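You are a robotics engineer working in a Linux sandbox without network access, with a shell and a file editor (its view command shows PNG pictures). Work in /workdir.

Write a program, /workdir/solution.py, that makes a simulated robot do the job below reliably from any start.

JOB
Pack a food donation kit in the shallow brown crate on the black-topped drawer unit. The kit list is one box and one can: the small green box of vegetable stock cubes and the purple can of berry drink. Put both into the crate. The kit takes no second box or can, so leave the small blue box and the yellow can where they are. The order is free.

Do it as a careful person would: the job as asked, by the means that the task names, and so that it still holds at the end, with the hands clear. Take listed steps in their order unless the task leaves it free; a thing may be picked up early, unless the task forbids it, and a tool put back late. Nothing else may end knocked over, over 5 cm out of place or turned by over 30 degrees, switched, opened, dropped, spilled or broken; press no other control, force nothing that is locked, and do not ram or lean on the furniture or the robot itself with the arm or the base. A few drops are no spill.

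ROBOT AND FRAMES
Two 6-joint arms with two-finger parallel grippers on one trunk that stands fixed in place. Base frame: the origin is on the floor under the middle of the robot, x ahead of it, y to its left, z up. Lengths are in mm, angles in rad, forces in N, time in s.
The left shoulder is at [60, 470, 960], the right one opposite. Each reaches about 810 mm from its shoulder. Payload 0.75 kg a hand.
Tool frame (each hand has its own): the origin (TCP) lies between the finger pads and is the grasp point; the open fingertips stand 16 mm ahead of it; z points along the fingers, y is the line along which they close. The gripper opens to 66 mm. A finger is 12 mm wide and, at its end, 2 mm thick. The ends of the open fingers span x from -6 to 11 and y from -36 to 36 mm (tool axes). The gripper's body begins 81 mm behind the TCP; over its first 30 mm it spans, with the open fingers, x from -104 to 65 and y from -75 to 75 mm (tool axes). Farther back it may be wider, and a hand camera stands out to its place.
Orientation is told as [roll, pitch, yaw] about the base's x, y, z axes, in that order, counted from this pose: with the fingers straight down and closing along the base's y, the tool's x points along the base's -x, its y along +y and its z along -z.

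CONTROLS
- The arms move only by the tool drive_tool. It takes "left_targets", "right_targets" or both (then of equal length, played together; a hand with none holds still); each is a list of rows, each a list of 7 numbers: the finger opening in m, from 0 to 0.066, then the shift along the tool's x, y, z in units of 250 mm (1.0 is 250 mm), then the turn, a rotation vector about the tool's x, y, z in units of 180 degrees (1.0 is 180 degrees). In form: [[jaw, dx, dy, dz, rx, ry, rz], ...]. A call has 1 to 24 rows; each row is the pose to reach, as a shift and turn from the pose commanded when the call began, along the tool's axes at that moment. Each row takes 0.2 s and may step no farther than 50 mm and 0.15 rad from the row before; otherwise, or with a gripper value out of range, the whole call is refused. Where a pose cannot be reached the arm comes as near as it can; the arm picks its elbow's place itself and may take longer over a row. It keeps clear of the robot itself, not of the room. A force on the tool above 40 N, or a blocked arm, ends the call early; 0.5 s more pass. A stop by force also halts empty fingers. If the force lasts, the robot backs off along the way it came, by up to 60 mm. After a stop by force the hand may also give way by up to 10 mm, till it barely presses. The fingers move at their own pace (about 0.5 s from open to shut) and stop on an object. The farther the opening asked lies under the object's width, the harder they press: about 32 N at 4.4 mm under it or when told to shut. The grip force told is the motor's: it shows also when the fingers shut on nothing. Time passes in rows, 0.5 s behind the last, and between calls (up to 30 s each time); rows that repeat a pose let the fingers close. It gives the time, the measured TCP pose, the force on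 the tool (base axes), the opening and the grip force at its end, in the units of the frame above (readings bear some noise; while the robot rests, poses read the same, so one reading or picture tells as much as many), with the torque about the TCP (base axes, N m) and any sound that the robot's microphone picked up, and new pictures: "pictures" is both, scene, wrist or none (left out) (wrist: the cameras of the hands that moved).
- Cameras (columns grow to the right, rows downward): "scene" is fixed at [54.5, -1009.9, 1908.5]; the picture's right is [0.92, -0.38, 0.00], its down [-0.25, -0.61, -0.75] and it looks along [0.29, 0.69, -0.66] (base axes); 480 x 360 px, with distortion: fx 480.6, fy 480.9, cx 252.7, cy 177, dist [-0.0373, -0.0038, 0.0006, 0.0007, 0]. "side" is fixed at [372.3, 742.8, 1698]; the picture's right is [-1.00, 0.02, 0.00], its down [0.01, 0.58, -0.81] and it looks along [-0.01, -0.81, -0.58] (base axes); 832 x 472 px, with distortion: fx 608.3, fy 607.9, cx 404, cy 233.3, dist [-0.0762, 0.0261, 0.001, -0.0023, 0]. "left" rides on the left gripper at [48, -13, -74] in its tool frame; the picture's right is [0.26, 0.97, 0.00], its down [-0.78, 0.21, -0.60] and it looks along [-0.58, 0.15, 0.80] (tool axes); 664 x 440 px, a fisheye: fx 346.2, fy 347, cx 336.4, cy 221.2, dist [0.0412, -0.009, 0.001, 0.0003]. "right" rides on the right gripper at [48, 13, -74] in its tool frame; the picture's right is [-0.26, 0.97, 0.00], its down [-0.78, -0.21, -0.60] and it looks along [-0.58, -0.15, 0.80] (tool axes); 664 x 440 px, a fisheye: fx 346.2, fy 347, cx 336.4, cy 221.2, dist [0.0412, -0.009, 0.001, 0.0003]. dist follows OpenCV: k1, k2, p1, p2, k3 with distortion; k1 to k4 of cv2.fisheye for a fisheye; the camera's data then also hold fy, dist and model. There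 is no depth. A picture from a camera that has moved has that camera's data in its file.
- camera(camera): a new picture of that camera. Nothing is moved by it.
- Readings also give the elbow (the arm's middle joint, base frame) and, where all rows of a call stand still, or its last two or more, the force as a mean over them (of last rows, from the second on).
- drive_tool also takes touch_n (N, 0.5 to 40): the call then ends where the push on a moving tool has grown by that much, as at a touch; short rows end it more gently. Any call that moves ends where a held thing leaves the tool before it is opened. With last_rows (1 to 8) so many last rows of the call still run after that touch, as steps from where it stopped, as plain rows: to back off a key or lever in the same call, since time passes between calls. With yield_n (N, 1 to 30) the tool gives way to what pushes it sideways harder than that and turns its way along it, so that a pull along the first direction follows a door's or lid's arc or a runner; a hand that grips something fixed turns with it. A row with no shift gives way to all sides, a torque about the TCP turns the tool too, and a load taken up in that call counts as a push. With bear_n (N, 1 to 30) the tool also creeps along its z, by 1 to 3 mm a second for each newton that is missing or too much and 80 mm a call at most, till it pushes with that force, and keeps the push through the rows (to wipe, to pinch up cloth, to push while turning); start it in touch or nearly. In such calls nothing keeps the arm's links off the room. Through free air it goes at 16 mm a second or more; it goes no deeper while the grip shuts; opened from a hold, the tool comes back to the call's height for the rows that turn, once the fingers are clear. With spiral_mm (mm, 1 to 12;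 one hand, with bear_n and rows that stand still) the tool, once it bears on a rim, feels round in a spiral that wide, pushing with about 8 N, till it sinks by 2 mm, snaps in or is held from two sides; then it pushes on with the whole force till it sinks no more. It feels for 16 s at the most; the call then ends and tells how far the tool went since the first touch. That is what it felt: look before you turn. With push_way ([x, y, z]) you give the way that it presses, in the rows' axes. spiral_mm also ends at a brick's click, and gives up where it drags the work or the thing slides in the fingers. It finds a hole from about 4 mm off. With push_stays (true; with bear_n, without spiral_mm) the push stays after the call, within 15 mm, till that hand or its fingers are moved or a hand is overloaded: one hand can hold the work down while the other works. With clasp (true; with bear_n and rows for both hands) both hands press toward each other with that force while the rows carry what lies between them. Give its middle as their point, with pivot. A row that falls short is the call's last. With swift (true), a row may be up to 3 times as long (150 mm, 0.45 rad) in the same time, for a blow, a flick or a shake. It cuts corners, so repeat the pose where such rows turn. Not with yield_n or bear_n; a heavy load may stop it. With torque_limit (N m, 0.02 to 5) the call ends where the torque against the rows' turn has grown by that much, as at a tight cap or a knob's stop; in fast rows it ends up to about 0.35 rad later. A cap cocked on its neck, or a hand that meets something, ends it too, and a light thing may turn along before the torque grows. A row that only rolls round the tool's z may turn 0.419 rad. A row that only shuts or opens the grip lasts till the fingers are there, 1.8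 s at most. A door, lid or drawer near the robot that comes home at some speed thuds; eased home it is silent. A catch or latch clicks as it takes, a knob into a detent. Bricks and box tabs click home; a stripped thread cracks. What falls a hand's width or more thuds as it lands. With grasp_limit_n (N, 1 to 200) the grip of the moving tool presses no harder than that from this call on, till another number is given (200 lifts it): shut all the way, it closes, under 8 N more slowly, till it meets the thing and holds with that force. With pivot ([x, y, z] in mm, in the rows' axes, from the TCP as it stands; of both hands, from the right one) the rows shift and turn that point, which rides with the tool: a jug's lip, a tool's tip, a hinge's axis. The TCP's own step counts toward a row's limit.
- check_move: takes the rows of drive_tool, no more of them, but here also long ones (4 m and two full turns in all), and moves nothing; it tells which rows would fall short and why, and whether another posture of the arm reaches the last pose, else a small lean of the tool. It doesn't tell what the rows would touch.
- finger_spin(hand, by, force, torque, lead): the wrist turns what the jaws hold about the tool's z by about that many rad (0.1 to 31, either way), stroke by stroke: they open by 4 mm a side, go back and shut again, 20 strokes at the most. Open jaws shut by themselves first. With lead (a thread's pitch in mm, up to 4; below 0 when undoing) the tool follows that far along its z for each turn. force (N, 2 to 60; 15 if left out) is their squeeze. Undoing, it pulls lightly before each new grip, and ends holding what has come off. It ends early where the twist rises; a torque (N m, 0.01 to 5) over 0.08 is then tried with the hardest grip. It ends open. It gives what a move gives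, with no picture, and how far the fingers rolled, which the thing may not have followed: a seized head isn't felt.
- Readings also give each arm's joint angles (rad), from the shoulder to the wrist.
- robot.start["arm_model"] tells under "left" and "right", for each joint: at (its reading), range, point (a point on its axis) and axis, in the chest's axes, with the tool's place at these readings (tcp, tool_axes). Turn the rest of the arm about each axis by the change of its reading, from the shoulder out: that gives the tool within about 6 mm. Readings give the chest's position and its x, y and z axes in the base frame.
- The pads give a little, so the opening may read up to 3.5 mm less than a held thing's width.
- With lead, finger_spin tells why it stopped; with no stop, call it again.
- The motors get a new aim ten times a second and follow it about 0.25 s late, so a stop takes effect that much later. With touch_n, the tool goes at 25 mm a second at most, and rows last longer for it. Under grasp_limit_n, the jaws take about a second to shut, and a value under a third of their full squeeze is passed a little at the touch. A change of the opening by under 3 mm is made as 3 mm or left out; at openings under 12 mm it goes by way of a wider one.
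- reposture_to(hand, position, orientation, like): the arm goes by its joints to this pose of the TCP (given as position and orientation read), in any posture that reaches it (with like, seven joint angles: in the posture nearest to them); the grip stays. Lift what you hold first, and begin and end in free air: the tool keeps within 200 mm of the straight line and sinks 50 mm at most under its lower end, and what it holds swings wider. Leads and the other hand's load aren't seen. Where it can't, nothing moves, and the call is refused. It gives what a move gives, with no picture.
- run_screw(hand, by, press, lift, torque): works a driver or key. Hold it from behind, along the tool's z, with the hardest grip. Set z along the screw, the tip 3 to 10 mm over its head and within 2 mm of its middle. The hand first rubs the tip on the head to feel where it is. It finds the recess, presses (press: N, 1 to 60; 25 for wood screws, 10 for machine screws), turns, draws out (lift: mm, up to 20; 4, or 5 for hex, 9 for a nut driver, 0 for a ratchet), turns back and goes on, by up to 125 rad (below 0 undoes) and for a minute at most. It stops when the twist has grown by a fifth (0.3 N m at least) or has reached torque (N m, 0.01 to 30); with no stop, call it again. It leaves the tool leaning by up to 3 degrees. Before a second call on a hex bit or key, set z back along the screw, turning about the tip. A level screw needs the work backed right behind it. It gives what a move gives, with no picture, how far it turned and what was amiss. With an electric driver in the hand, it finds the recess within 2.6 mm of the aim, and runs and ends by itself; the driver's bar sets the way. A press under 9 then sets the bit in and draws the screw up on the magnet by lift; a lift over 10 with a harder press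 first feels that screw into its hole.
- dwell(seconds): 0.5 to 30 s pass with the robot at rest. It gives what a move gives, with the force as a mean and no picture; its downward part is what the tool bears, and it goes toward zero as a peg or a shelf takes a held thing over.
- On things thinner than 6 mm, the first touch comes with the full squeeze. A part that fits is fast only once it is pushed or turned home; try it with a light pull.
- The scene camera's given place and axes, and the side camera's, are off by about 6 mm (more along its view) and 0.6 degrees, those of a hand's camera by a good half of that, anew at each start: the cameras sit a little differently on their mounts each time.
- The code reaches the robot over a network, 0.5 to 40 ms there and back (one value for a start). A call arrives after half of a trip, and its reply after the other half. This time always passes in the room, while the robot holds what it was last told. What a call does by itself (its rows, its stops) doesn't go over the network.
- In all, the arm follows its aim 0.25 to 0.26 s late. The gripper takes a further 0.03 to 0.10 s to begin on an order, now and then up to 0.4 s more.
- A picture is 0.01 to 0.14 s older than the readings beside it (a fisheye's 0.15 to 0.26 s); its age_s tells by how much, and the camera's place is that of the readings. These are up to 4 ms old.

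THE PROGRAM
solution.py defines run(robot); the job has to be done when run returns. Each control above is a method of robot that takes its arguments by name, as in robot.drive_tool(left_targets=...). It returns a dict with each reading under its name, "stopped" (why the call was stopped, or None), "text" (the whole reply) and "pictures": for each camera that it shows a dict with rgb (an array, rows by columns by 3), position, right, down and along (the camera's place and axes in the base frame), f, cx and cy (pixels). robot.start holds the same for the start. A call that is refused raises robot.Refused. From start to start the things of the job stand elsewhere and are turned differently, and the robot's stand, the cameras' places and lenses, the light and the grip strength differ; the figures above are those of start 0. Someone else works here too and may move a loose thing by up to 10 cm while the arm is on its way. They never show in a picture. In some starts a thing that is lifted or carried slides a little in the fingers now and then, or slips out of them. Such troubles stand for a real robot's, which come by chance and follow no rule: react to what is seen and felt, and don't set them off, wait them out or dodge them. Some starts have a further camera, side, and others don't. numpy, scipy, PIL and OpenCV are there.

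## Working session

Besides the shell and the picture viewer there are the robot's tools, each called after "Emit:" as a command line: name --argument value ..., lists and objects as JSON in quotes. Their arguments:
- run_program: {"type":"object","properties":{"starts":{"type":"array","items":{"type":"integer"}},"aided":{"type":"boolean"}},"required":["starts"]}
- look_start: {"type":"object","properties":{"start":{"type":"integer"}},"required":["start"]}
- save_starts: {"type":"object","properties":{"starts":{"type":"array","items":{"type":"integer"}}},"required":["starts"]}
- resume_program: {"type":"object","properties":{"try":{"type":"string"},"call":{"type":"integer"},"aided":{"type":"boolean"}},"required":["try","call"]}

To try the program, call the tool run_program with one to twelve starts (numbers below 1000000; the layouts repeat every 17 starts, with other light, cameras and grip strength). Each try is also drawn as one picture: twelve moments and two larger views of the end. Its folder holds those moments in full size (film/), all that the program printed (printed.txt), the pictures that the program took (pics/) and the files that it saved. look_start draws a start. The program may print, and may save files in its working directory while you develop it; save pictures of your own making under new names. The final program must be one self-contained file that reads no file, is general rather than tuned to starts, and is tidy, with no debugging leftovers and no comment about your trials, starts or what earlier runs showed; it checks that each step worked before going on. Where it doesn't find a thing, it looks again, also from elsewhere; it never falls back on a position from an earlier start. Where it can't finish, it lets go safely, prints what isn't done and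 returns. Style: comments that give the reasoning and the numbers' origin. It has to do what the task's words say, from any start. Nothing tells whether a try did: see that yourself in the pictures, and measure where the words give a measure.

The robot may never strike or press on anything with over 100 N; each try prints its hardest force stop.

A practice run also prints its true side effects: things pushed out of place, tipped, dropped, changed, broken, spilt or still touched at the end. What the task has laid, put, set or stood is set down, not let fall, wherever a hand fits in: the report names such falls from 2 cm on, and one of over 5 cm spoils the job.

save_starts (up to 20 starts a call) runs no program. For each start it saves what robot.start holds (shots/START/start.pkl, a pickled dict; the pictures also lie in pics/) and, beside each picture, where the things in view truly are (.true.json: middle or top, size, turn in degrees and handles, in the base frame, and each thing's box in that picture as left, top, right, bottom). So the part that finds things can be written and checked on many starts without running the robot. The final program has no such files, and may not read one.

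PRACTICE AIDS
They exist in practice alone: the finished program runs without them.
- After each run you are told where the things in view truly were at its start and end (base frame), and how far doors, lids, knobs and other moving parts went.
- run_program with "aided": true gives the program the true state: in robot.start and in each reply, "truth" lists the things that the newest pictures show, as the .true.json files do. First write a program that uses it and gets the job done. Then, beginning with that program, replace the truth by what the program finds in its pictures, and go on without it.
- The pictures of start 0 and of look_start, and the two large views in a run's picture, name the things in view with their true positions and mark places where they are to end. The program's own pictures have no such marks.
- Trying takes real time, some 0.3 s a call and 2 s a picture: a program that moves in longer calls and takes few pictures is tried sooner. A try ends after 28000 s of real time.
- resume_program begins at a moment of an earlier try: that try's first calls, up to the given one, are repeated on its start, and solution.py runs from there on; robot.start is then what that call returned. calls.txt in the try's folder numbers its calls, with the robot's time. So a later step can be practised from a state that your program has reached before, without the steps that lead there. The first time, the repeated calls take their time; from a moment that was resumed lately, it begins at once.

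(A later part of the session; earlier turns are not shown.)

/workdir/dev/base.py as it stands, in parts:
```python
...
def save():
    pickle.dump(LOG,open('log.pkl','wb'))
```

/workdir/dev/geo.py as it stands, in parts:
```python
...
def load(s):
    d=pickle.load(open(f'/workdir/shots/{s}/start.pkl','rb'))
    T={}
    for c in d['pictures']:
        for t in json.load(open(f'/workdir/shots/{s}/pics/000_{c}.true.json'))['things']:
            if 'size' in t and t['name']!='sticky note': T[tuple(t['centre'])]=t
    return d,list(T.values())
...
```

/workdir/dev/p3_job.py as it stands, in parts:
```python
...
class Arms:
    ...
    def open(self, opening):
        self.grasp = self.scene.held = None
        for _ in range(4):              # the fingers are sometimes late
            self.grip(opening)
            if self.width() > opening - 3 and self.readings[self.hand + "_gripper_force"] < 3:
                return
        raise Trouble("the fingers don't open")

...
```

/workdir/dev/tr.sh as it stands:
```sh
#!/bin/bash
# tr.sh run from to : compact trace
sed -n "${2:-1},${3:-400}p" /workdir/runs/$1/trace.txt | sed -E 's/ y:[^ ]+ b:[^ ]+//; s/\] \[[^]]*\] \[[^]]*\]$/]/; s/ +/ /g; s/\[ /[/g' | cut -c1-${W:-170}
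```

Emit:
run_program --starts '[16,1,2,3]'

```text
start 16: the program ran to its end; ended at 133 s after 114 calls; force stops 0; side effects: none; picture: runs/011_start16/film.png
truly, at the start (base frame, mm): stock cube box middle [441.0, -235.0, 930.0], turned -56.0 degrees; onion tray middle [630.0, -56.0, 940.0], turned 50.0 degrees; drink can middle [344.0, -183.0, 962.0], turned 54.0 degrees; stock cube box middle [576.0, -305.0, 930.0], turned 137.0 degrees; drink can middle [568.0, -453.0, 962.0], turned 101.0 degrees
truly, at the end (base frame, mm): stock cube box middle [507.0, -35.0, 934.0], turned 47.0 degrees; onion tray middle [619.0, -66.0, 940.0], turned 50.0 degrees; drink can middle [626.0, -117.0, 942.0], turned -54.0 degrees; stock cube box middle [576.0, -305.0, 930.0], turned 137.0 degrees; drink can middle [568.0, -453.0, 962.0], turned 101.0 degrees
truly, parts that move: top kitchen drawer slides from 0 (shut) to 400 (open) mm: 0 at the start, 0 to 0 on the way, 0 at the end; second kitchen drawer slides from 0 (shut) to 400 (open) mm: 0 at the start, 0 to 0 on the way, 0 at the end; third kitchen drawer slides from 0 (shut) to 400 (open) mm: 0 at the start, 0 to 0 on the way, 0 at the end
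the purple can: it slipped out of the fingers
Done: the purple can and the green box are in the crate.

start 1: the program ran to its end; ended at 119 s after 102 calls; force stops 0; side effects: none; picture: runs/011_start1/film.png
truly, at the start (base frame, mm): stock cube box middle [326.0, -168.0, 930.0], turned 100.0 degrees; onion tray middle [532.0, -98.0, 940.0], turned -138.0 degrees; drink can middle [223.0, -229.0, 962.0], turned 7.0 degrees; stock cube box middle [397.0, -310.0, 930.0], turned -82.0 degrees; drink can middle [462.0, -418.0, 962.0], turned -66.0 degrees
truly, at the end (base frame, mm): stock cube box middle [468.0, -68.0, 934.0], turned 45.0 degrees; onion tray middle [533.0, -96.0, 940.0], turned -138.0 degrees; drink can middle [578.0, -145.0, 942.0], turned 122.0 degrees; stock cube box middle [414.0, -350.0, 930.0], turned -72.0 degrees; drink can middle [462.0, -418.0, 962.0], turned -66.0 degrees
truly, parts that move: top kitchen drawer slides from 0 (shut) to 400 (open) mm: 0 at the start, 0 to 0 on the way, 0 at the end; second kitchen drawer slides from 0 (shut) to 400 (open) mm: 0 at the start, 0 to 0 on the way, 0 at the end; third kitchen drawer slides from 0 (shut) to 400 (open) mm: 0 at the start, 0 to 0 on the way, 0 at the end
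the purple can: it slipped out of the fingers
Done: the purple can and the green box are in the crate.

start 2: the program ran to its end; ended at 146 s after 123 calls; force stops 3, the hardest at 40 N; side effects: none; picture: runs/011_start2/film.png
truly, at the start (base frame, mm): stock cube box middle [486.0, -205.0, 930.0], turned -139.0 degrees; onion tray middle [674.0, -95.0, 940.0], turned 57.0 degrees; drink can middle [405.0, -179.0, 962.0], turned 48.0 degrees; stock cube box middle [576.0, -386.0, 930.0], turned 164.0 degrees; drink can middle [515.0, -461.0, 962.0], turned 138.0 degrees
truly, at the end (base frame, mm): stock cube box middle [588.0, -102.0, 934.0], turned -146.0 degrees; onion tray middle [669.0, -107.0, 940.0], turned 50.0 degrees; drink can middle [546.0, -9.0, 942.0], turned 134.0 degrees; stock cube box middle [576.0, -386.0, 930.0], turned 164.0 degrees; drink can middle [515.0, -461.0, 962.0], turned 138.0 degrees
truly, parts that move: top kitchen drawer slides from 0 (shut) to 400 (open) mm: 0 at the start, 0 to 0 on the way, 0 at the end; second kitchen drawer slides from 0 (shut) to 400 (open) mm: 0 at the start, 0 to 0 on the way, 0 at the end; third kitchen drawer slides from 0 (shut) to 400 (open) mm: 0 at the start, 0 to 0 on the way, 0 at the end
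the purple can: it slipped out of the fingers
the purple can: the arm stopped in row 9 (right hand): the force on the tool passed its limit at 40 N (the readings are from after the stop); the commanded pose is now the measured one
the purple can: the arm stopped in row 2 (right hand): the force on the tool passed its limit at 40 N (the readings are from after the stop); the commanded pose is now the measured one
the purple can: the arm stopped in row 4 (right hand): the force on the tool passed its limit at 40 N (the readings are from after the stop); the commanded pose is now the measured one
Done: the purple can and the green box are in the crate.

start 3: the program ran to its end; ended at 142 s after 117 calls; force stops 0; side effects: none; picture: runs/011_start3/film.png
truly, at the start (base frame, mm): stock cube box middle [354.0, -54.0, 930.0], turned -76.0 degrees; onion tray middle [631.0, -8.0, 940.0], turned 40.0 degrees; drink can middle [264.0, -156.0, 962.0], turned -6.0 degrees; stock cube box middle [579.0, -234.0, 930.0], turned -165.0 degrees; drink can middle [555.0, -379.0, 962.0], turned -166.0 degrees
truly, at the end (base frame, mm): stock cube box middle [617.0, -58.0, 934.0], turned -143.0 degrees; onion tray middle [634.0, -6.0, 940.0], turned 40.0 degrees; drink can middle [692.0, -127.0, 942.0], turned -60.0 degrees; stock cube box middle [579.0, -234.0, 930.0], turned -165.0 degrees; drink can middle [555.0, -379.0, 962.0], turned -166.0 degrees
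truly, parts that move: top kitchen drawer slides from 0 (shut) to 400 (open) mm: 0 at the start, 0 to 0 on the way, 0 at the end; second kitchen drawer slides from 0 (shut) to 400 (open) mm: 0 at the start, 0 to 0 on the way, 0 at the end; third kitchen drawer slides from 0 (shut) to 400 (open) mm: 0 at the start, 0 to 0 on the way, 0 at the end
the purple can: it slipped out of the fingers
the purple can: it has been moved
Done: the purple can and the green box are in the crate.
```

```bash
cd /workdir/dev; W=200 ./tr.sh 011_start16 14 100 | grep -n -A28 STROKE | head -60; echo; W=200 ./tr.sh 011_start2 14 75
```

```text
64: STROKE 187 [[524.0, -10.0, 961.0], [498.0, -58.0, 961.0]] [[46.0, 30.0], [51.0, 30.0]] home [631. -54. 905.6 0.9]
65- 96 t=112.9 restore_crate/open/grip n= 3 -> [438.9 -88.7 1103.5] 44 28.7 e=[3.6 3.3 -12. ] F=[8.5 7.8 0.1] w=66.1 g=0.0 
66- 97 t=114.8 restore_crate/travel n= 7 -> [523.3 -9.9 1048.2] 46 38.2 e=[-0.7 -0.2 6.9] F=[-6.6 -5.3 0.8] w=66.1 g=0.1 
67- 98 t=117.1 restore_crate n= 9 -> [524.7 -8.8 963.7] 46 30.7 e=[0.1 0.6 9.4] F=[2.6 2.2 4.9] w=66.1 g=0.1 
68- 99 t=119.3 restore_crate n= 8 -> [497.3 -55.2 933.9] 51 27.2 e=[-0.7 3.7 -17.5] F=[17.9 17.3 0.7] w=66.1 g=0.1 
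69-100 t=120.2 restore_crate/settle n= 2 -> [498.5 -60. 960.4] 51 29.9 e=[-0.4 1.9 -17.7] F=[17.7 15.8 0.8] w=66.1 g=0.0 
70-101 t=121.3 restore_crate n= 3 -> [490.7 -67.6 989. ] 51 30.6 e=[1.6 4.1 -15.3] F=[15. 14.8 0.2] w=66.1 g=0.0 
71- LOOK c:616,-59,51(0.5/0.9) p:630,-103,35!1(0.0/0.8) g:503,-29,48(0.7/0.4) [7. -3.2 1.8]
72-105 t=123.9 restore_crate/withdraw n= 3 -> [489.5 -69.3 1021.3] 51 30.0 e=[-0.1 -0.8 -8.4] F=[-6.6 -6.9 -7.6] w=66.1 g=0.0 
73-106 t=125.2 restore_crate/withdraw n= 4 -> [462.7 -100.8 1054.7] 51 29.3 e=[2.1 3.4 -12.4] F=[15. 14.9 6.3] w=66.1 g=0.1 
74-107 t=126.5 restore_crate/find/travel n= 4 -> [503.1 -141.2 1113.3] 37 30.3 e=[-0.9 0.8 1.8] F=[-15.3 -12.2 -10.2] w=66.1 g=0.0 
75- LOOK c:614,-59,50(0.7/1.0) p:630,-105,32!1(0.7/0.8) g:503,-29,49(0.2/0.4) [4.8 -1.9 3.6]
76-111 t=131.8 finish/draw_back/travel n=17 -> [255.5 -324.2 1158.2] 37 0.3 e=[3. 2.5 -1.8] F=[8.8 6.6 8.9] w=66.1 g=0.1 
77- LOOK c:615,-59,51(1.0/1.0) p:630,-104,33!1(0.3/0.8) g:503,-28,49(0.3/0.4) [7.2 -0.5 1.5]

 18 t= 18.8 take/grip n= 3 -> [407.5 -183.9 982.3] 39 45.2 e=[-0.1 2. 4. ] F=[1.1 0.4 5.4] w=64.8 g=27.3 
 19 t= 20.6 bring/carry n= 6 -> [407.6 -185. 1041.3] 39 42.4 e=[-0. -1.3 -21.3] F=[1.1 -0.3 -13.8] w=64.8 g=26.9 
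 FAULT at row 5 inset -30 [-73. -62. -51. -39. -28. -17. -6. 6. 17. 28. 40. 51. 63. 74.]
 20 t= 24.3 bring/carry n=14 -> [537.7 -175.8 1116.2] 33 44.8 e=[-0.8 0.2 -3.4] F=[-15.6 -8.3 -8.7] w=0.0 g=18.8 
 21 t= 26.2 back_off/open/grip n= 3 -> [537.2 -176.1 1115.8] 33 44.6 e=[-1.3 -0.1 -3.8] F=[-5.9 -3.5 -5.4] w=55.6 g=0.0 
 22 t= 28.1 find/travel n= 6 -> [458.5 -226.7 1142.2] 32 15.1 e=[0.6 -1.8 0.1] F=[-16.5 -11.6 -14.2] w=55.6 g=0.2 
 LOOK c:706,-60,46(0.8/0.8) p:356,-114,103!1(0.0/0.3) g:475,-251,35(0.5/1.2) [1.9 -4.8 -4.3]
 26 t= 31.9 find/travel n= 9 -> [340.1 -303. 1152.2] 31 4.9 e=[5.4 2.2 -3.4] F=[11.5 8.1 8.3] w=55.6 g=0.1 
 LOOK c:707,-60,46(0.8/0.8) p:355,-115,98!1(0.6/0.3) g:475,-251,36(0.8/1.2) [2.8 -6.6 -3.9]
 GRASP purple 1142 [354.6 -114.9 939.8] [98.3 40. ] 66.0
 30 t= 36.1 take/open/grip n= 3 -> [339.5 -305.5 1151.5] 31 4.8 e=[4.7 1.7 -3.7] F=[3.1 2.2 4.2] w=65.6 g=0.2 
 31 t= 40.1 take/travel n=17 -> [366.1 -204.5 1049. ] 98 39.9 e=[-1.5 -0.6 1.9] F=[-6. -0.6 -1.2] w=65.6 g=0.0 
 LOOK c:706,-58,45(0.3/0.8) p:354,-114,98!1(0.3/0.3) g:474,-250,37(0.1/1.2) [1.8 -0.5 -6.6]
 35 t= 42.6 take n= 4 -> [362.6 -159.4 996.2] 98 40.2 e=[0.7 -0.8 4.7] F=[-0.9 -1.4 4.7] w=65.6 g=0.1 
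 LOOK c:705,-58,45(0.2/0.8) p:354,-115,99!1(0.2/0.3) g:474,-250,37(0.0/1.2) [3.2 -1.5 -6.6]
 39 t= 46.4 take n=10 -> [355.4 -115.2 941.6] 99 40.1 e=[1.9 -0.9 6.2] F=[1.3 -1.5 5.4] w=65.6 g=0.7 
 40 t= 47.7 take/grip n= 3 -> [355.3 -114.7 941.1] 98 40.2 e=[1.8 -0.4 5.7] F=[0.2 -2.3 5.2] w=64.8 g=27.2 
 41 t= 49.5 bring/carry n= 6 -> [354.5 -115.2 1000.1] 99 38.8 e=[-0.9 -0.6 -21.1] F=[-0.9 0.7 -13.4] w=64.8 g=26.8 
 42 t= 53.7 bring/carry n=18 -> [684.7 -106.1 1110.7] 30 72.8 e=[1.7 -2.2 -14.6] F=[-25.6 -15.4 -9.9] w=64.8 g=27.1 
 LOOK c:705,-59,46(0.0/0.8) p:686,-106,30!1(0.0/0.7) g:474,-250,38(0.0/1.2) [-0.9 -3.3 -6.7]
 SPOT purple [683. -103.9 955.1] [30.4 55. ]
 46 t= 57.1 set_down n= 8 -> [684. -104. 1010.4] 30 59.2 e=[0.9 -0.1 -4.7] F=[-5. -4. -0.5] w=64.8 g=27.2 
 47 t= 58.4 set_down n= 4 -> [682.8 -104.2 989.6] 30 57.5 e=[-0.3 -0.4 -5.6] F=[-1.7 -1.7 0.1] w=64.8 g=27.3 
 48 t= 59.7 set_down n= 3 -> [682.8 -104.5 982. ] 30 56.9 e=[-0.2 -0.6 1.9] F=[-15.6 -10.1 1.6] w=64.8 g=26.6 
 49 t= 60.8 set_down n= 3 -> [683. -104.5 979.6] 30 56.6 e=[-0. -0.6 12.5] F=[-19.9 -13.2 5.7] w=64.8 g=27.1 
 50 t= 61.7 set_down n= 2 -> [683.2 -104.3 978.9] 30 56.8 e=[0.2 -0.4 19. ] F=[-24.1 -14.4 7.3] w=64.8 g=27.0 
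 51 t= 62.5 set_down n= 1 -> [683.2 -103.9 961.1] 31 55.1 e=[0.2 -0. 6. ] F=[-20.6 -12.6 1.4] w=64.8 g=27.2 
 52 t= 63.2 set_down n= 1 -> [683.7 -103.4 959.7] 31 55.5 e=[0.7 0.6 9.6] F=[6.8 2.4 9. ] w=64.8 g=27.3 
 53 t= 63.9 set_down n= 1 -> [684.3 -103.1 959. ] 31 55.9 e=[1.4 0.9 13.9] F=[8.2 5.5 11.7] w=64.8 g=27.3 
 54 t= 65.0 set_down n= 3 -> [684.1 -102.6 958.5] 31 55.5 e=[-0.3 0.5 -0.5] F=[-25.7 -16.1 -2.4] w=64.8 g=27.4 
 55 t= 67.0 set_down/open/grip n= 3 -> [684.1 -102.3 958.5] 31 55.9 e=[-0.3 0.8 -0.5] F=[15.2 10.4 4.1] w=65.9 g=0.0 
 56 t= 69.2 set_down/withdraw n=11 -> [685. -101.6 962.8] 31 56.8 e=[0.4 0.3 -96.6] F=[14.8 7.4 5.2] w=65.9 g=0.0 STOP stopped in row 9 (right hand): the force on the tool passed its limit at 40 N (th
 57 t= 70.3 back_off/open/grip n= 3 -> [685. -101.6 962.8] 31 56.8 e=[0. 0. 0.] F=[12.4 6.5 5.4] w=65.9 g=0.1 
 58 t= 73.0 back_off/withdraw n=11 -> [687.1 -100.3 975.6] 32 58.8 e=[1.6 1. -88. ] F=[15.8 10.5 -20.6] w=65.9 g=0.0 
 59 t= 73.9 back_off/withdraw n= 8 -> [685.9 -102.4 975.6] 32 57.5 e=[65.2 38.5 -76.4] F=[12.2 6.5 5.5] w=65.9 g=0.0 STOP stopped in row 2 (right hand): the force on the tool passed its limit at 40 N 
 60 t= 75.2 find/travel n=12 -> [685.9 -100.5 978. ] 32 59.2 e=[134.6 80.3 -119.1] F=[-3.9 -2.7 0.6] w=65.9 g=0.0 STOP stopped in row 4 (right hand): the force on the tool passed its limit at 40 N (th
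 61 t= 76.3 back_off/open/grip n= 3 -> [685.9 -100.5 978. ] 32 59.2 e=[0. 0. 0.] F=[-2.4 -2.5 1. ] w=65.9 g=0.1 
 62 t= 78.7 back_off/withdraw n= 9 -> [687.2 -99.9 1025.5] 32 63.1 e=[1.1 0.5 -32.8] F=[13.8 7.9 -3.8] w=65.9 g=0.1 
 63 t= 80.7 back_off/withdraw n= 7 -> [622.9 -139.6 1041.6] 32 58.6 e=[2.2 2.3 -12.6] F=[19.2 11.8 0.5] w=65.9 g=0.1 
 64 t= 82.5 find/travel n= 6 -> [554.4 -180.1 1084.6] 30 34.3 e=[1.2 -0.5 -14.3] F=[-1.4 -1. -9.1] w=65.9 g=0.2 
 LOOK c:703,-61,45(0.8/0.7) p:596,56,39!1(0.2/0.4) g:474,-250,38(0.0/1.2) [3. -5.7 -2.6]
 STROKE 95 [[643.0, -63.0, 960.0], [607.0, -132.0, 961.0]] [[45.0, 50.0], [56.0, 50.0]] home [675.9 -100.3 906. 1. ]
 68 t= 85.1 restore_crate/open/grip n= 3 -> [554.5 -182.8 1081.9] 30 35.0 e=[0.9 -0.5 -11.5] F=[0.2 -0.7 -7.8] w=65.9 g=0.0 
 69 t= 87.6 restore_crate/travel n=10 -> [641. -66.6 1068.9] 44 62.2 e=[-1.9 -3.1 8.7] F=[-19.4 -12.3 -3.7] w=65.9 g=0.0 
 70 t= 90.3 restore_crate n=11 -> [645.8 -61.5 959.9] 45 50.7 e=[0.9 -1.2 8.6] F=[-26.1 -16.9 -3.5] w=65.9 g=0.1 
 71 t= 93.1 restore_crate n=11 -> [607.5 -127.3 942.9] 57 49.1 e=[1.4 3.4 -9.5] F=[20. 12.5 -3.1] w=65.9 g=0.1 
 72 t= 93.8 restore_crate/settle n= 1 -> [607.1 -133.4 958.6] 57 49.9 e=[1.6 1.9 -11.9] F=[17.5 9. -3.8] w=65.9 g=0.1 
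 73 t= 95.1 restore_crate n= 4 -> [594.5 -151.7 982.3] 57 50.0 e=[1.8 1.2 -9.8] F=[19.6 9.4 -2.4] w=65.9 g=0.0 
 LOOK c:670,-110,50(0.3/0.9) p:554,-4,47!1(0.0/0.4) g:474,-249,38(0.0/1.1) [3.8 -0.2 -3.9]
 77 t= 97.8 restore_crate/withdraw n= 4 -> [588.3 -149.5 1005.5] 56 50.6 e=[-0.5 0.7 -17. ] F=[-2.4 1.1 -8.3] w=65.9 g=0.2 
 78 t= 99.5 restore_crate/withdraw n= 6 -> [552.7 -207.5 1051.1] 55 51.6 e=[3.8 0.7 -7.4] F=[17.1 7.3 1.6] w=65.9 g=0.0 
 79 t=101.5 restore_crate/find/travel n= 7 -> [536.8 -190.1 1104.3] 30 36.3 e=[-2.6 -2.8 5.6] F=[-16.6 -10.9 -10. ] w=65.9 g=0.1 
 LOOK c:670,-109,50(0.7/0.9) p:554,-3,44!1(0.3/0.4) g:474,-248,37(0.0/1.2) [3.1 -7.3 -4.9]
 83 t=105.1 find/travel n= 9 -> [422. -275.4 1148.7] 28 4.7 e=[0.9 1.2 -6.9] F=[-2.7 -0.2 -8.8] w=65.9 g=0.0 
 LOOK c:671,-109,50(0.9/0.9) p:554,-3,45!1(0.0/0.4) g:474,-249,36(0.7/1.1) [2.7 -5. -4.5]
 GRASP green 53 [474.1 -248.5 939.8] [36.2 25. ] 56.0
 87 t=107.8 take/open/grip n= 3 -> [420.6 -274.2 1150.7] 29 4.2 e=[0.2 0.2 -4.5] F=[11.8 7. 6.1] w=55.9 g=0.0 
 88 t=109.3 take/travel n= 5 -> [432.7 -277.4 1051.4] 36 24.8 e=[1.2 2.4 -1.7] F=[12.4 7.7 4.7] w=55.9 g=0.1 
 LOOK c:670,-108,50(0.6/0.9) p:554,-3,46!1(0.0/0.4) g:474,-249,36(0.7/1.2) [2.6 -4.1 -4.6]
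 92 t=112.0 take n= 4 -> [454.3 -264.9 1003.7] 36 26.9 e=[0. -0.6 10.9] F=[2.3 1.4 6.5] w=55.9 g=0.2 
 93 t=112.7 take/settle n= 1 -> [454. -261.3 986.1] 37 24.7 e=[-1.2 0.6 7.3] F=[-6.9 -5.1 -0.7] w=55.9 g=0.0 
 LOOK c:670,-108,50(0.5/0.9) p:555,-3,47!1(0.0/0.4) g:473,-249,37(0.7/1.1) [3.4 -4.3 -4. ]
```

View /workdir/runs/011_start2/film.png

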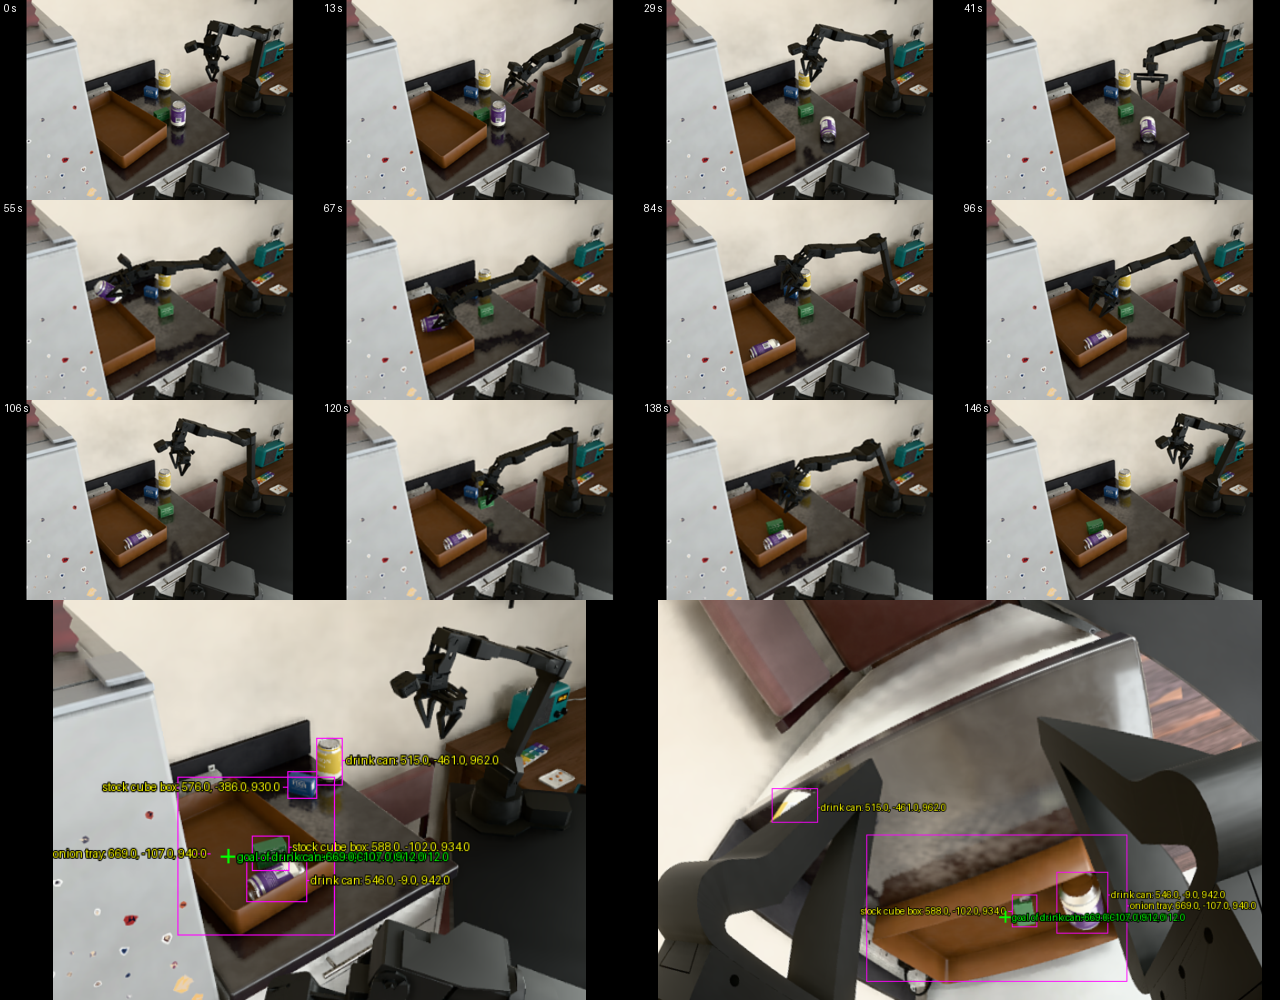

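```bash
cd /workdir; sed -n 54,62p runs/011_start2/calls.txt; python - <<'E'
import pickle
L=pickle.load(open('runs/011_start2/log.pkl','rb'))
for i in (55,56,57,58,59,60,62):
    r=L[i][2]; print(i, r['text'].replace('\n',' | ')[:900]); print()
E
cat > solution.py <<'E'
from PIL import Image
def run(robot):
    for c in ("scene","side","right"):
        try: robot.camera(camera=c)
        except robot.Refused as e: print(e)
E
```

```text
54 65.0 s drive_tool
55 67.0 s drive_tool
56 69.2 s drive_tool
57 70.3 s drive_tool
58 73.0 s drive_tool
59 73.9 s drive_tool
60 75.2 s drive_tool
61 76.3 s drive_tool
62 78.7 s drive_tool
55 t: 67.0 | left_position: [300.4, 469.7, 1159.1] | left_orientation: [0.0, 0.007, -0.003] | left_wrist_force: [-0.9, 0.1, -0.1] | left_mean force: [0.39, -0.16, 0.14] | left_wrist_torque: [0.03, 0.02, 0.01] | left_grip_width: 65.9 | left_gripper_force: 0.1 | left_joint angles: [0.002, -0.335, 0.0, 1.58, 0.0, 1.904, -0.003] | left_elbow: [17.9, 470.1, 1263.0] | right_position: [686.8, -97.0, 953.8] | right_orientation: [-0.054, -0.969, 0.571] | right_wrist_force: [15.2, 10.4, 4.1] | right_mean force: [16.03, 9.64, 4.48] | right_wrist_torque: [-0.32, 0.6, 0.1] | right_grip_width: 65.9 | right_gripper_force: 0.0 | right_joint angles: [0.546, 0.871, 0.0, 0.838, -0.077, 0.466, 0.054] | right_elbow: [289.0, -330.9, 1108.1] | right joints allow a turn about the tool's z of: [2.967, -3.142] | chest position: [-0.2, 0.0, 960.0] | chest axes: [[1.0, 0.0, 0.0001], [0.0, 1.0, 0.0], [-0.0001, 0.0, 1.0

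56 t: 69.2 | left_position: [300.4, 469.7, 1159.1] | left_orientation: [0.0, 0.007, -0.003] | left_wrist_force: [0.2, 0.0, -1.1] | left_wrist_torque: [-0.01, -0.01, -0.02] | left_grip_width: 65.9 | left_gripper_force: 0.0 | left_joint angles: [0.002, -0.335, 0.0, 1.58, 0.0, 1.904, -0.003] | left_elbow: [17.9, 470.1, 1263.0] | right_position: [687.8, -96.3, 958.2] | right_orientation: [-0.049, -0.986, 0.569] | right_wrist_force: [14.8, 7.4, 5.2] | right_wrist_torque: [-0.24, 0.66, 0.11] | right_grip_width: 65.9 | right_gripper_force: 0.0 | right_joint angles: [0.545, 0.864, 0.0, 0.843, -0.063, 0.449, 0.042] | right_elbow: [287.8, -331.9, 1109.1] | right joints allow a turn about the tool's z of: [2.967, -3.142] | chest position: [-0.2, -0.1, 960.0] | chest axes: [[1.0, 0.0, 0.0002], [0.0, 1.0, 0.0001], [-0.0002, -0.0001, 1.0]] | stops so far: 1, the hardest at 40 N | stopped in row 9 (right 

57 t: 70.3 | left_position: [300.4, 469.7, 1159.1] | left_orientation: [0.0, 0.007, -0.003] | left_wrist_force: [0.3, -0.4, -0.1] | left_mean force: [-0.05, -0.16, -0.18] | left_wrist_torque: [0.01, 0.01, -0.03] | left_grip_width: 65.9 | left_gripper_force: 0.0 | left_joint angles: [0.002, -0.335, 0.0, 1.58, 0.0, 1.904, -0.003] | left_elbow: [17.9, 470.1, 1263.0] | right_position: [687.8, -96.3, 958.2] | right_orientation: [-0.049, -0.986, 0.569] | right_wrist_force: [12.4, 6.5, 5.4] | right_mean force: [13.41, 7.68, 5.11] | right_wrist_torque: [-0.25, 0.7, 0.17] | right_grip_width: 65.9 | right_gripper_force: 0.1 | right_joint angles: [0.545, 0.864, 0.0, 0.843, -0.063, 0.449, 0.042] | right_elbow: [287.8, -331.9, 1109.1] | right joints allow a turn about the tool's z of: [2.967, -3.142] | chest position: [-0.3, -0.1, 960.0] | chest axes: [[1.0, 0.0, 0.0002], [0.0, 1.0, 0.0001], [-0.0002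, -

58 t: 73.0 | left_position: [300.4, 469.6, 1159.1] | left_orientation: [0.0, 0.007, -0.003] | left_wrist_force: [-0.3, -0.5, 1.9] | left_wrist_torque: [0.01, -0.03, -0.02] | left_grip_width: 65.9 | left_gripper_force: 0.1 | left_joint angles: [0.002, -0.335, 0.0, 1.58, 0.0, 1.904, -0.003] | left_elbow: [17.9, 470.1, 1263.0] | right_position: [690.0, -94.9, 971.2] | right_orientation: [-0.07, -1.019, 0.595] | right_wrist_force: [15.8, 10.5, -20.6] | right_wrist_torque: [0.21, -0.35, 0.42] | right_grip_width: 65.9 | right_gripper_force: 0.0 | right_joint angles: [0.545, 0.855, 0.0, 0.838, -0.063, 0.431, 0.03] | right_elbow: [287.1, -332.9, 1112.0] | right joints allow a turn about the tool's z of: [2.967, -3.142] | chest position: [-0.4, -0.2, 960.0] | chest axes: [[1.0, 0.0, 0.0003], [0.0, 1.0, 0.0003], [-0.0003, -0.0003, 1.0]] | stops so far: 1, the hardest at 40 N

59 t: 73.9 | left_position: [300.4, 469.6, 1159.1] | left_orientation: [0.0, 0.007, -0.003] | left_wrist_force: [0.1, 0.1, 0.0] | left_wrist_torque: [0.02, -0.03, 0.02] | left_grip_width: 65.9 | left_gripper_force: 0.1 | left_joint angles: [0.002, -0.335, 0.0, 1.58, 0.0, 1.904, -0.003] | left_elbow: [17.9, 470.1, 1263.0] | right_position: [688.7, -97.1, 971.0] | right_orientation: [-0.07, -0.997, 0.59] | right_wrist_force: [12.2, 6.5, 5.5] | right_wrist_torque: [-0.19, 0.59, 0.12] | right_grip_width: 65.9 | right_gripper_force: 0.0 | right_joint angles: [0.545, 0.853, 0.0, 0.829, -0.07, 0.464, 0.037] | right_elbow: [286.9, -332.8, 1113.1] | right joints allow a turn about the tool's z of: [2.967, -2.967] | chest position: [-0.3, -0.1, 960.0] | chest axes: [[1.0, -0.0001, 0.0002], [0.0001, 1.0, 0.0001], [-0.0002, -0.0001, 1.0]] | stops so far: 2, the hardest at 40 N | stopped in row 2 (right

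60 t: 75.2 | left_position: [300.4, 469.7, 1159.1] | left_orientation: [0.0, 0.007, -0.003] | left_wrist_force: [-0.4, 0.4, -0.4] | left_wrist_torque: [0.01, -0.03, -0.01] | left_grip_width: 65.9 | left_gripper_force: 0.0 | left_joint angles: [0.002, -0.335, 0.0, 1.58, 0.0, 1.904, -0.003] | left_elbow: [17.9, 470.1, 1263.0] | right_position: [688.8, -95.1, 973.6] | right_orientation: [-0.078, -1.026, 0.609] | right_wrist_force: [-3.9, -2.7, 0.6] | right_wrist_torque: [0.07, 0.25, 0.31] | right_grip_width: 65.9 | right_gripper_force: 0.0 | right_joint angles: [0.545, 0.843, 0.0, 0.857, -0.059, 0.415, 0.019] | right_elbow: [286.2, -334.1, 1115.0] | right joints allow a turn about the tool's z of: [2.967, -2.967] | chest position: [-0.4, -0.1, 960.0] | chest axes: [[1.0, 0.0, 0.0003], [0.0, 1.0, 0.0001], [-0.0003, -0.0001, 1.0]] | stops so far: 3, the hardest at 40 N | stopped in row 4 (right 

62 t: 78.7 | left_position: [300.4, 469.7, 1159.1] | left_orientation: [0.0, 0.007, -0.003] | left_wrist_force: [-0.3, -0.1, -0.1] | left_wrist_torque: [-0.01, 0.0, -0.02] | left_grip_width: 65.9 | left_gripper_force: 0.0 | left_joint angles: [0.002, -0.335, 0.0, 1.58, 0.0, 1.904, -0.003] | left_elbow: [17.9, 470.1, 1263.0] | right_position: [690.3, -94.3, 1021.5] | right_orientation: [-0.061, -1.095, 0.597] | right_wrist_force: [13.8, 7.9, -3.8] | right_wrist_torque: [-0.18, 0.2, 0.21] | right_grip_width: 65.9 | right_gripper_force: 0.1 | right_joint angles: [0.541, 0.799, 0.0, 0.817, -0.026, 0.431, -0.003] | right_elbow: [279.9, -337.9, 1126.2] | right joints allow a turn about the tool's z of: [2.967, -2.967] | chest position: [-0.2, -0.1, 960.0] | chest axes: [[1.0, 0.0, 0.0002], [0.0, 1.0, 0.0002], [-0.0002, -0.0002, 1.0]] | stops so far: 3, the hardest at 40 N
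```

Emit:
resume_program --try "011_start2" --call 58

```text
start 2: the program ran to its end; ended at 73 s after 3 calls; force stops 1, the hardest at 40 N; side effects: onion tray was pushed out of place; onion tray is still touched; picture: runs/012_start2/film.png
truly, at the start (base frame, mm): stock cube box middle [486.0, -205.0, 930.0], turned -139.0 degrees; onion tray middle [674.0, -95.0, 940.0], turned 57.0 degrees; drink can middle [405.0, -179.0, 962.0], turned 48.0 degrees; stock cube box middle [576.0, -386.0, 930.0], turned 164.0 degrees; drink can middle [515.0, -461.0, 962.0], turned 138.0 degrees
truly, at the end (base frame, mm): stock cube box middle [473.0, -244.0, 930.0], turned -144.0 degrees; onion tray middle [705.0, -54.0, 943.0], turned 45.0 degrees; drink can middle [680.0, -104.0, 946.0], turned 120.0 degrees; stock cube box middle [576.0, -386.0, 930.0], turned 164.0 degrees; drink can middle [515.0, -461.0, 962.0], turned 138.0 degrees; fridge plug middle [889.0, -238.0, 934.0], turned 45.0 degrees; top kitchen drawer middle [521.0, -116.0, 784.0], slid to 0.0 (shut 0.0, open 400.0); fridge cord middle [930.0, -194.0, 980.0]; second kitchen drawer middle [521.0, -116.0, 655.0], slid to 0.0 (shut 0.0, open 400.0); four-way lead cord middle [1050.0, -122.0, 901.0]; four-way lead plug middle [1099.0, -80.0, 970.0], turned -135.0 degrees
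truly, parts that move: top kitchen drawer slides from 0 (shut) to 400 (open) mm: 0 at the start, 0 to 0 on the way, 0 at the end; second kitchen drawer slides from 0 (shut) to 400 (open) mm: 0 at the start, 0 to 0 on the way, 0 at the end; third kitchen drawer slides from 0 (shut) to 400 (open) mm: 0 at the start, 0 to 0 on the way, 0 at the end
```

```bash
cd /workdir/runs/012_start2; ls pics film; python -c "
from PIL import Image
import glob
fs=sorted(glob.glob('pics/*.png'))[-3:]
print(fs)
W=Image.new('RGB',(1700,1200))
x=0
ims=[Image.open(f) for f in fs]
W.paste(ims[0].resize((ims[0].width*2,ims[0].height*2),Image.LANCZOS),(0,0)); W.paste(ims[1],(0,725)); W.paste(ims[2],(970,0))
W.save('/workdir/dev/t.png')"
```

```text
film:
00_0s.png
01_6s.png
02_12s.png
03_24s.png
04_32s.png
05_40s.png
06_46s.png
07_54s.png
08_60s.png
09_70s.png
10_73s.png
11_73s.png

pics:
071_scene.json
071_scene.png
072_side.json
072_side.png
073_right.json
073_right.png
['pics/071_scene.png', 'pics/072_side.png', 'pics/073_right.png']
```

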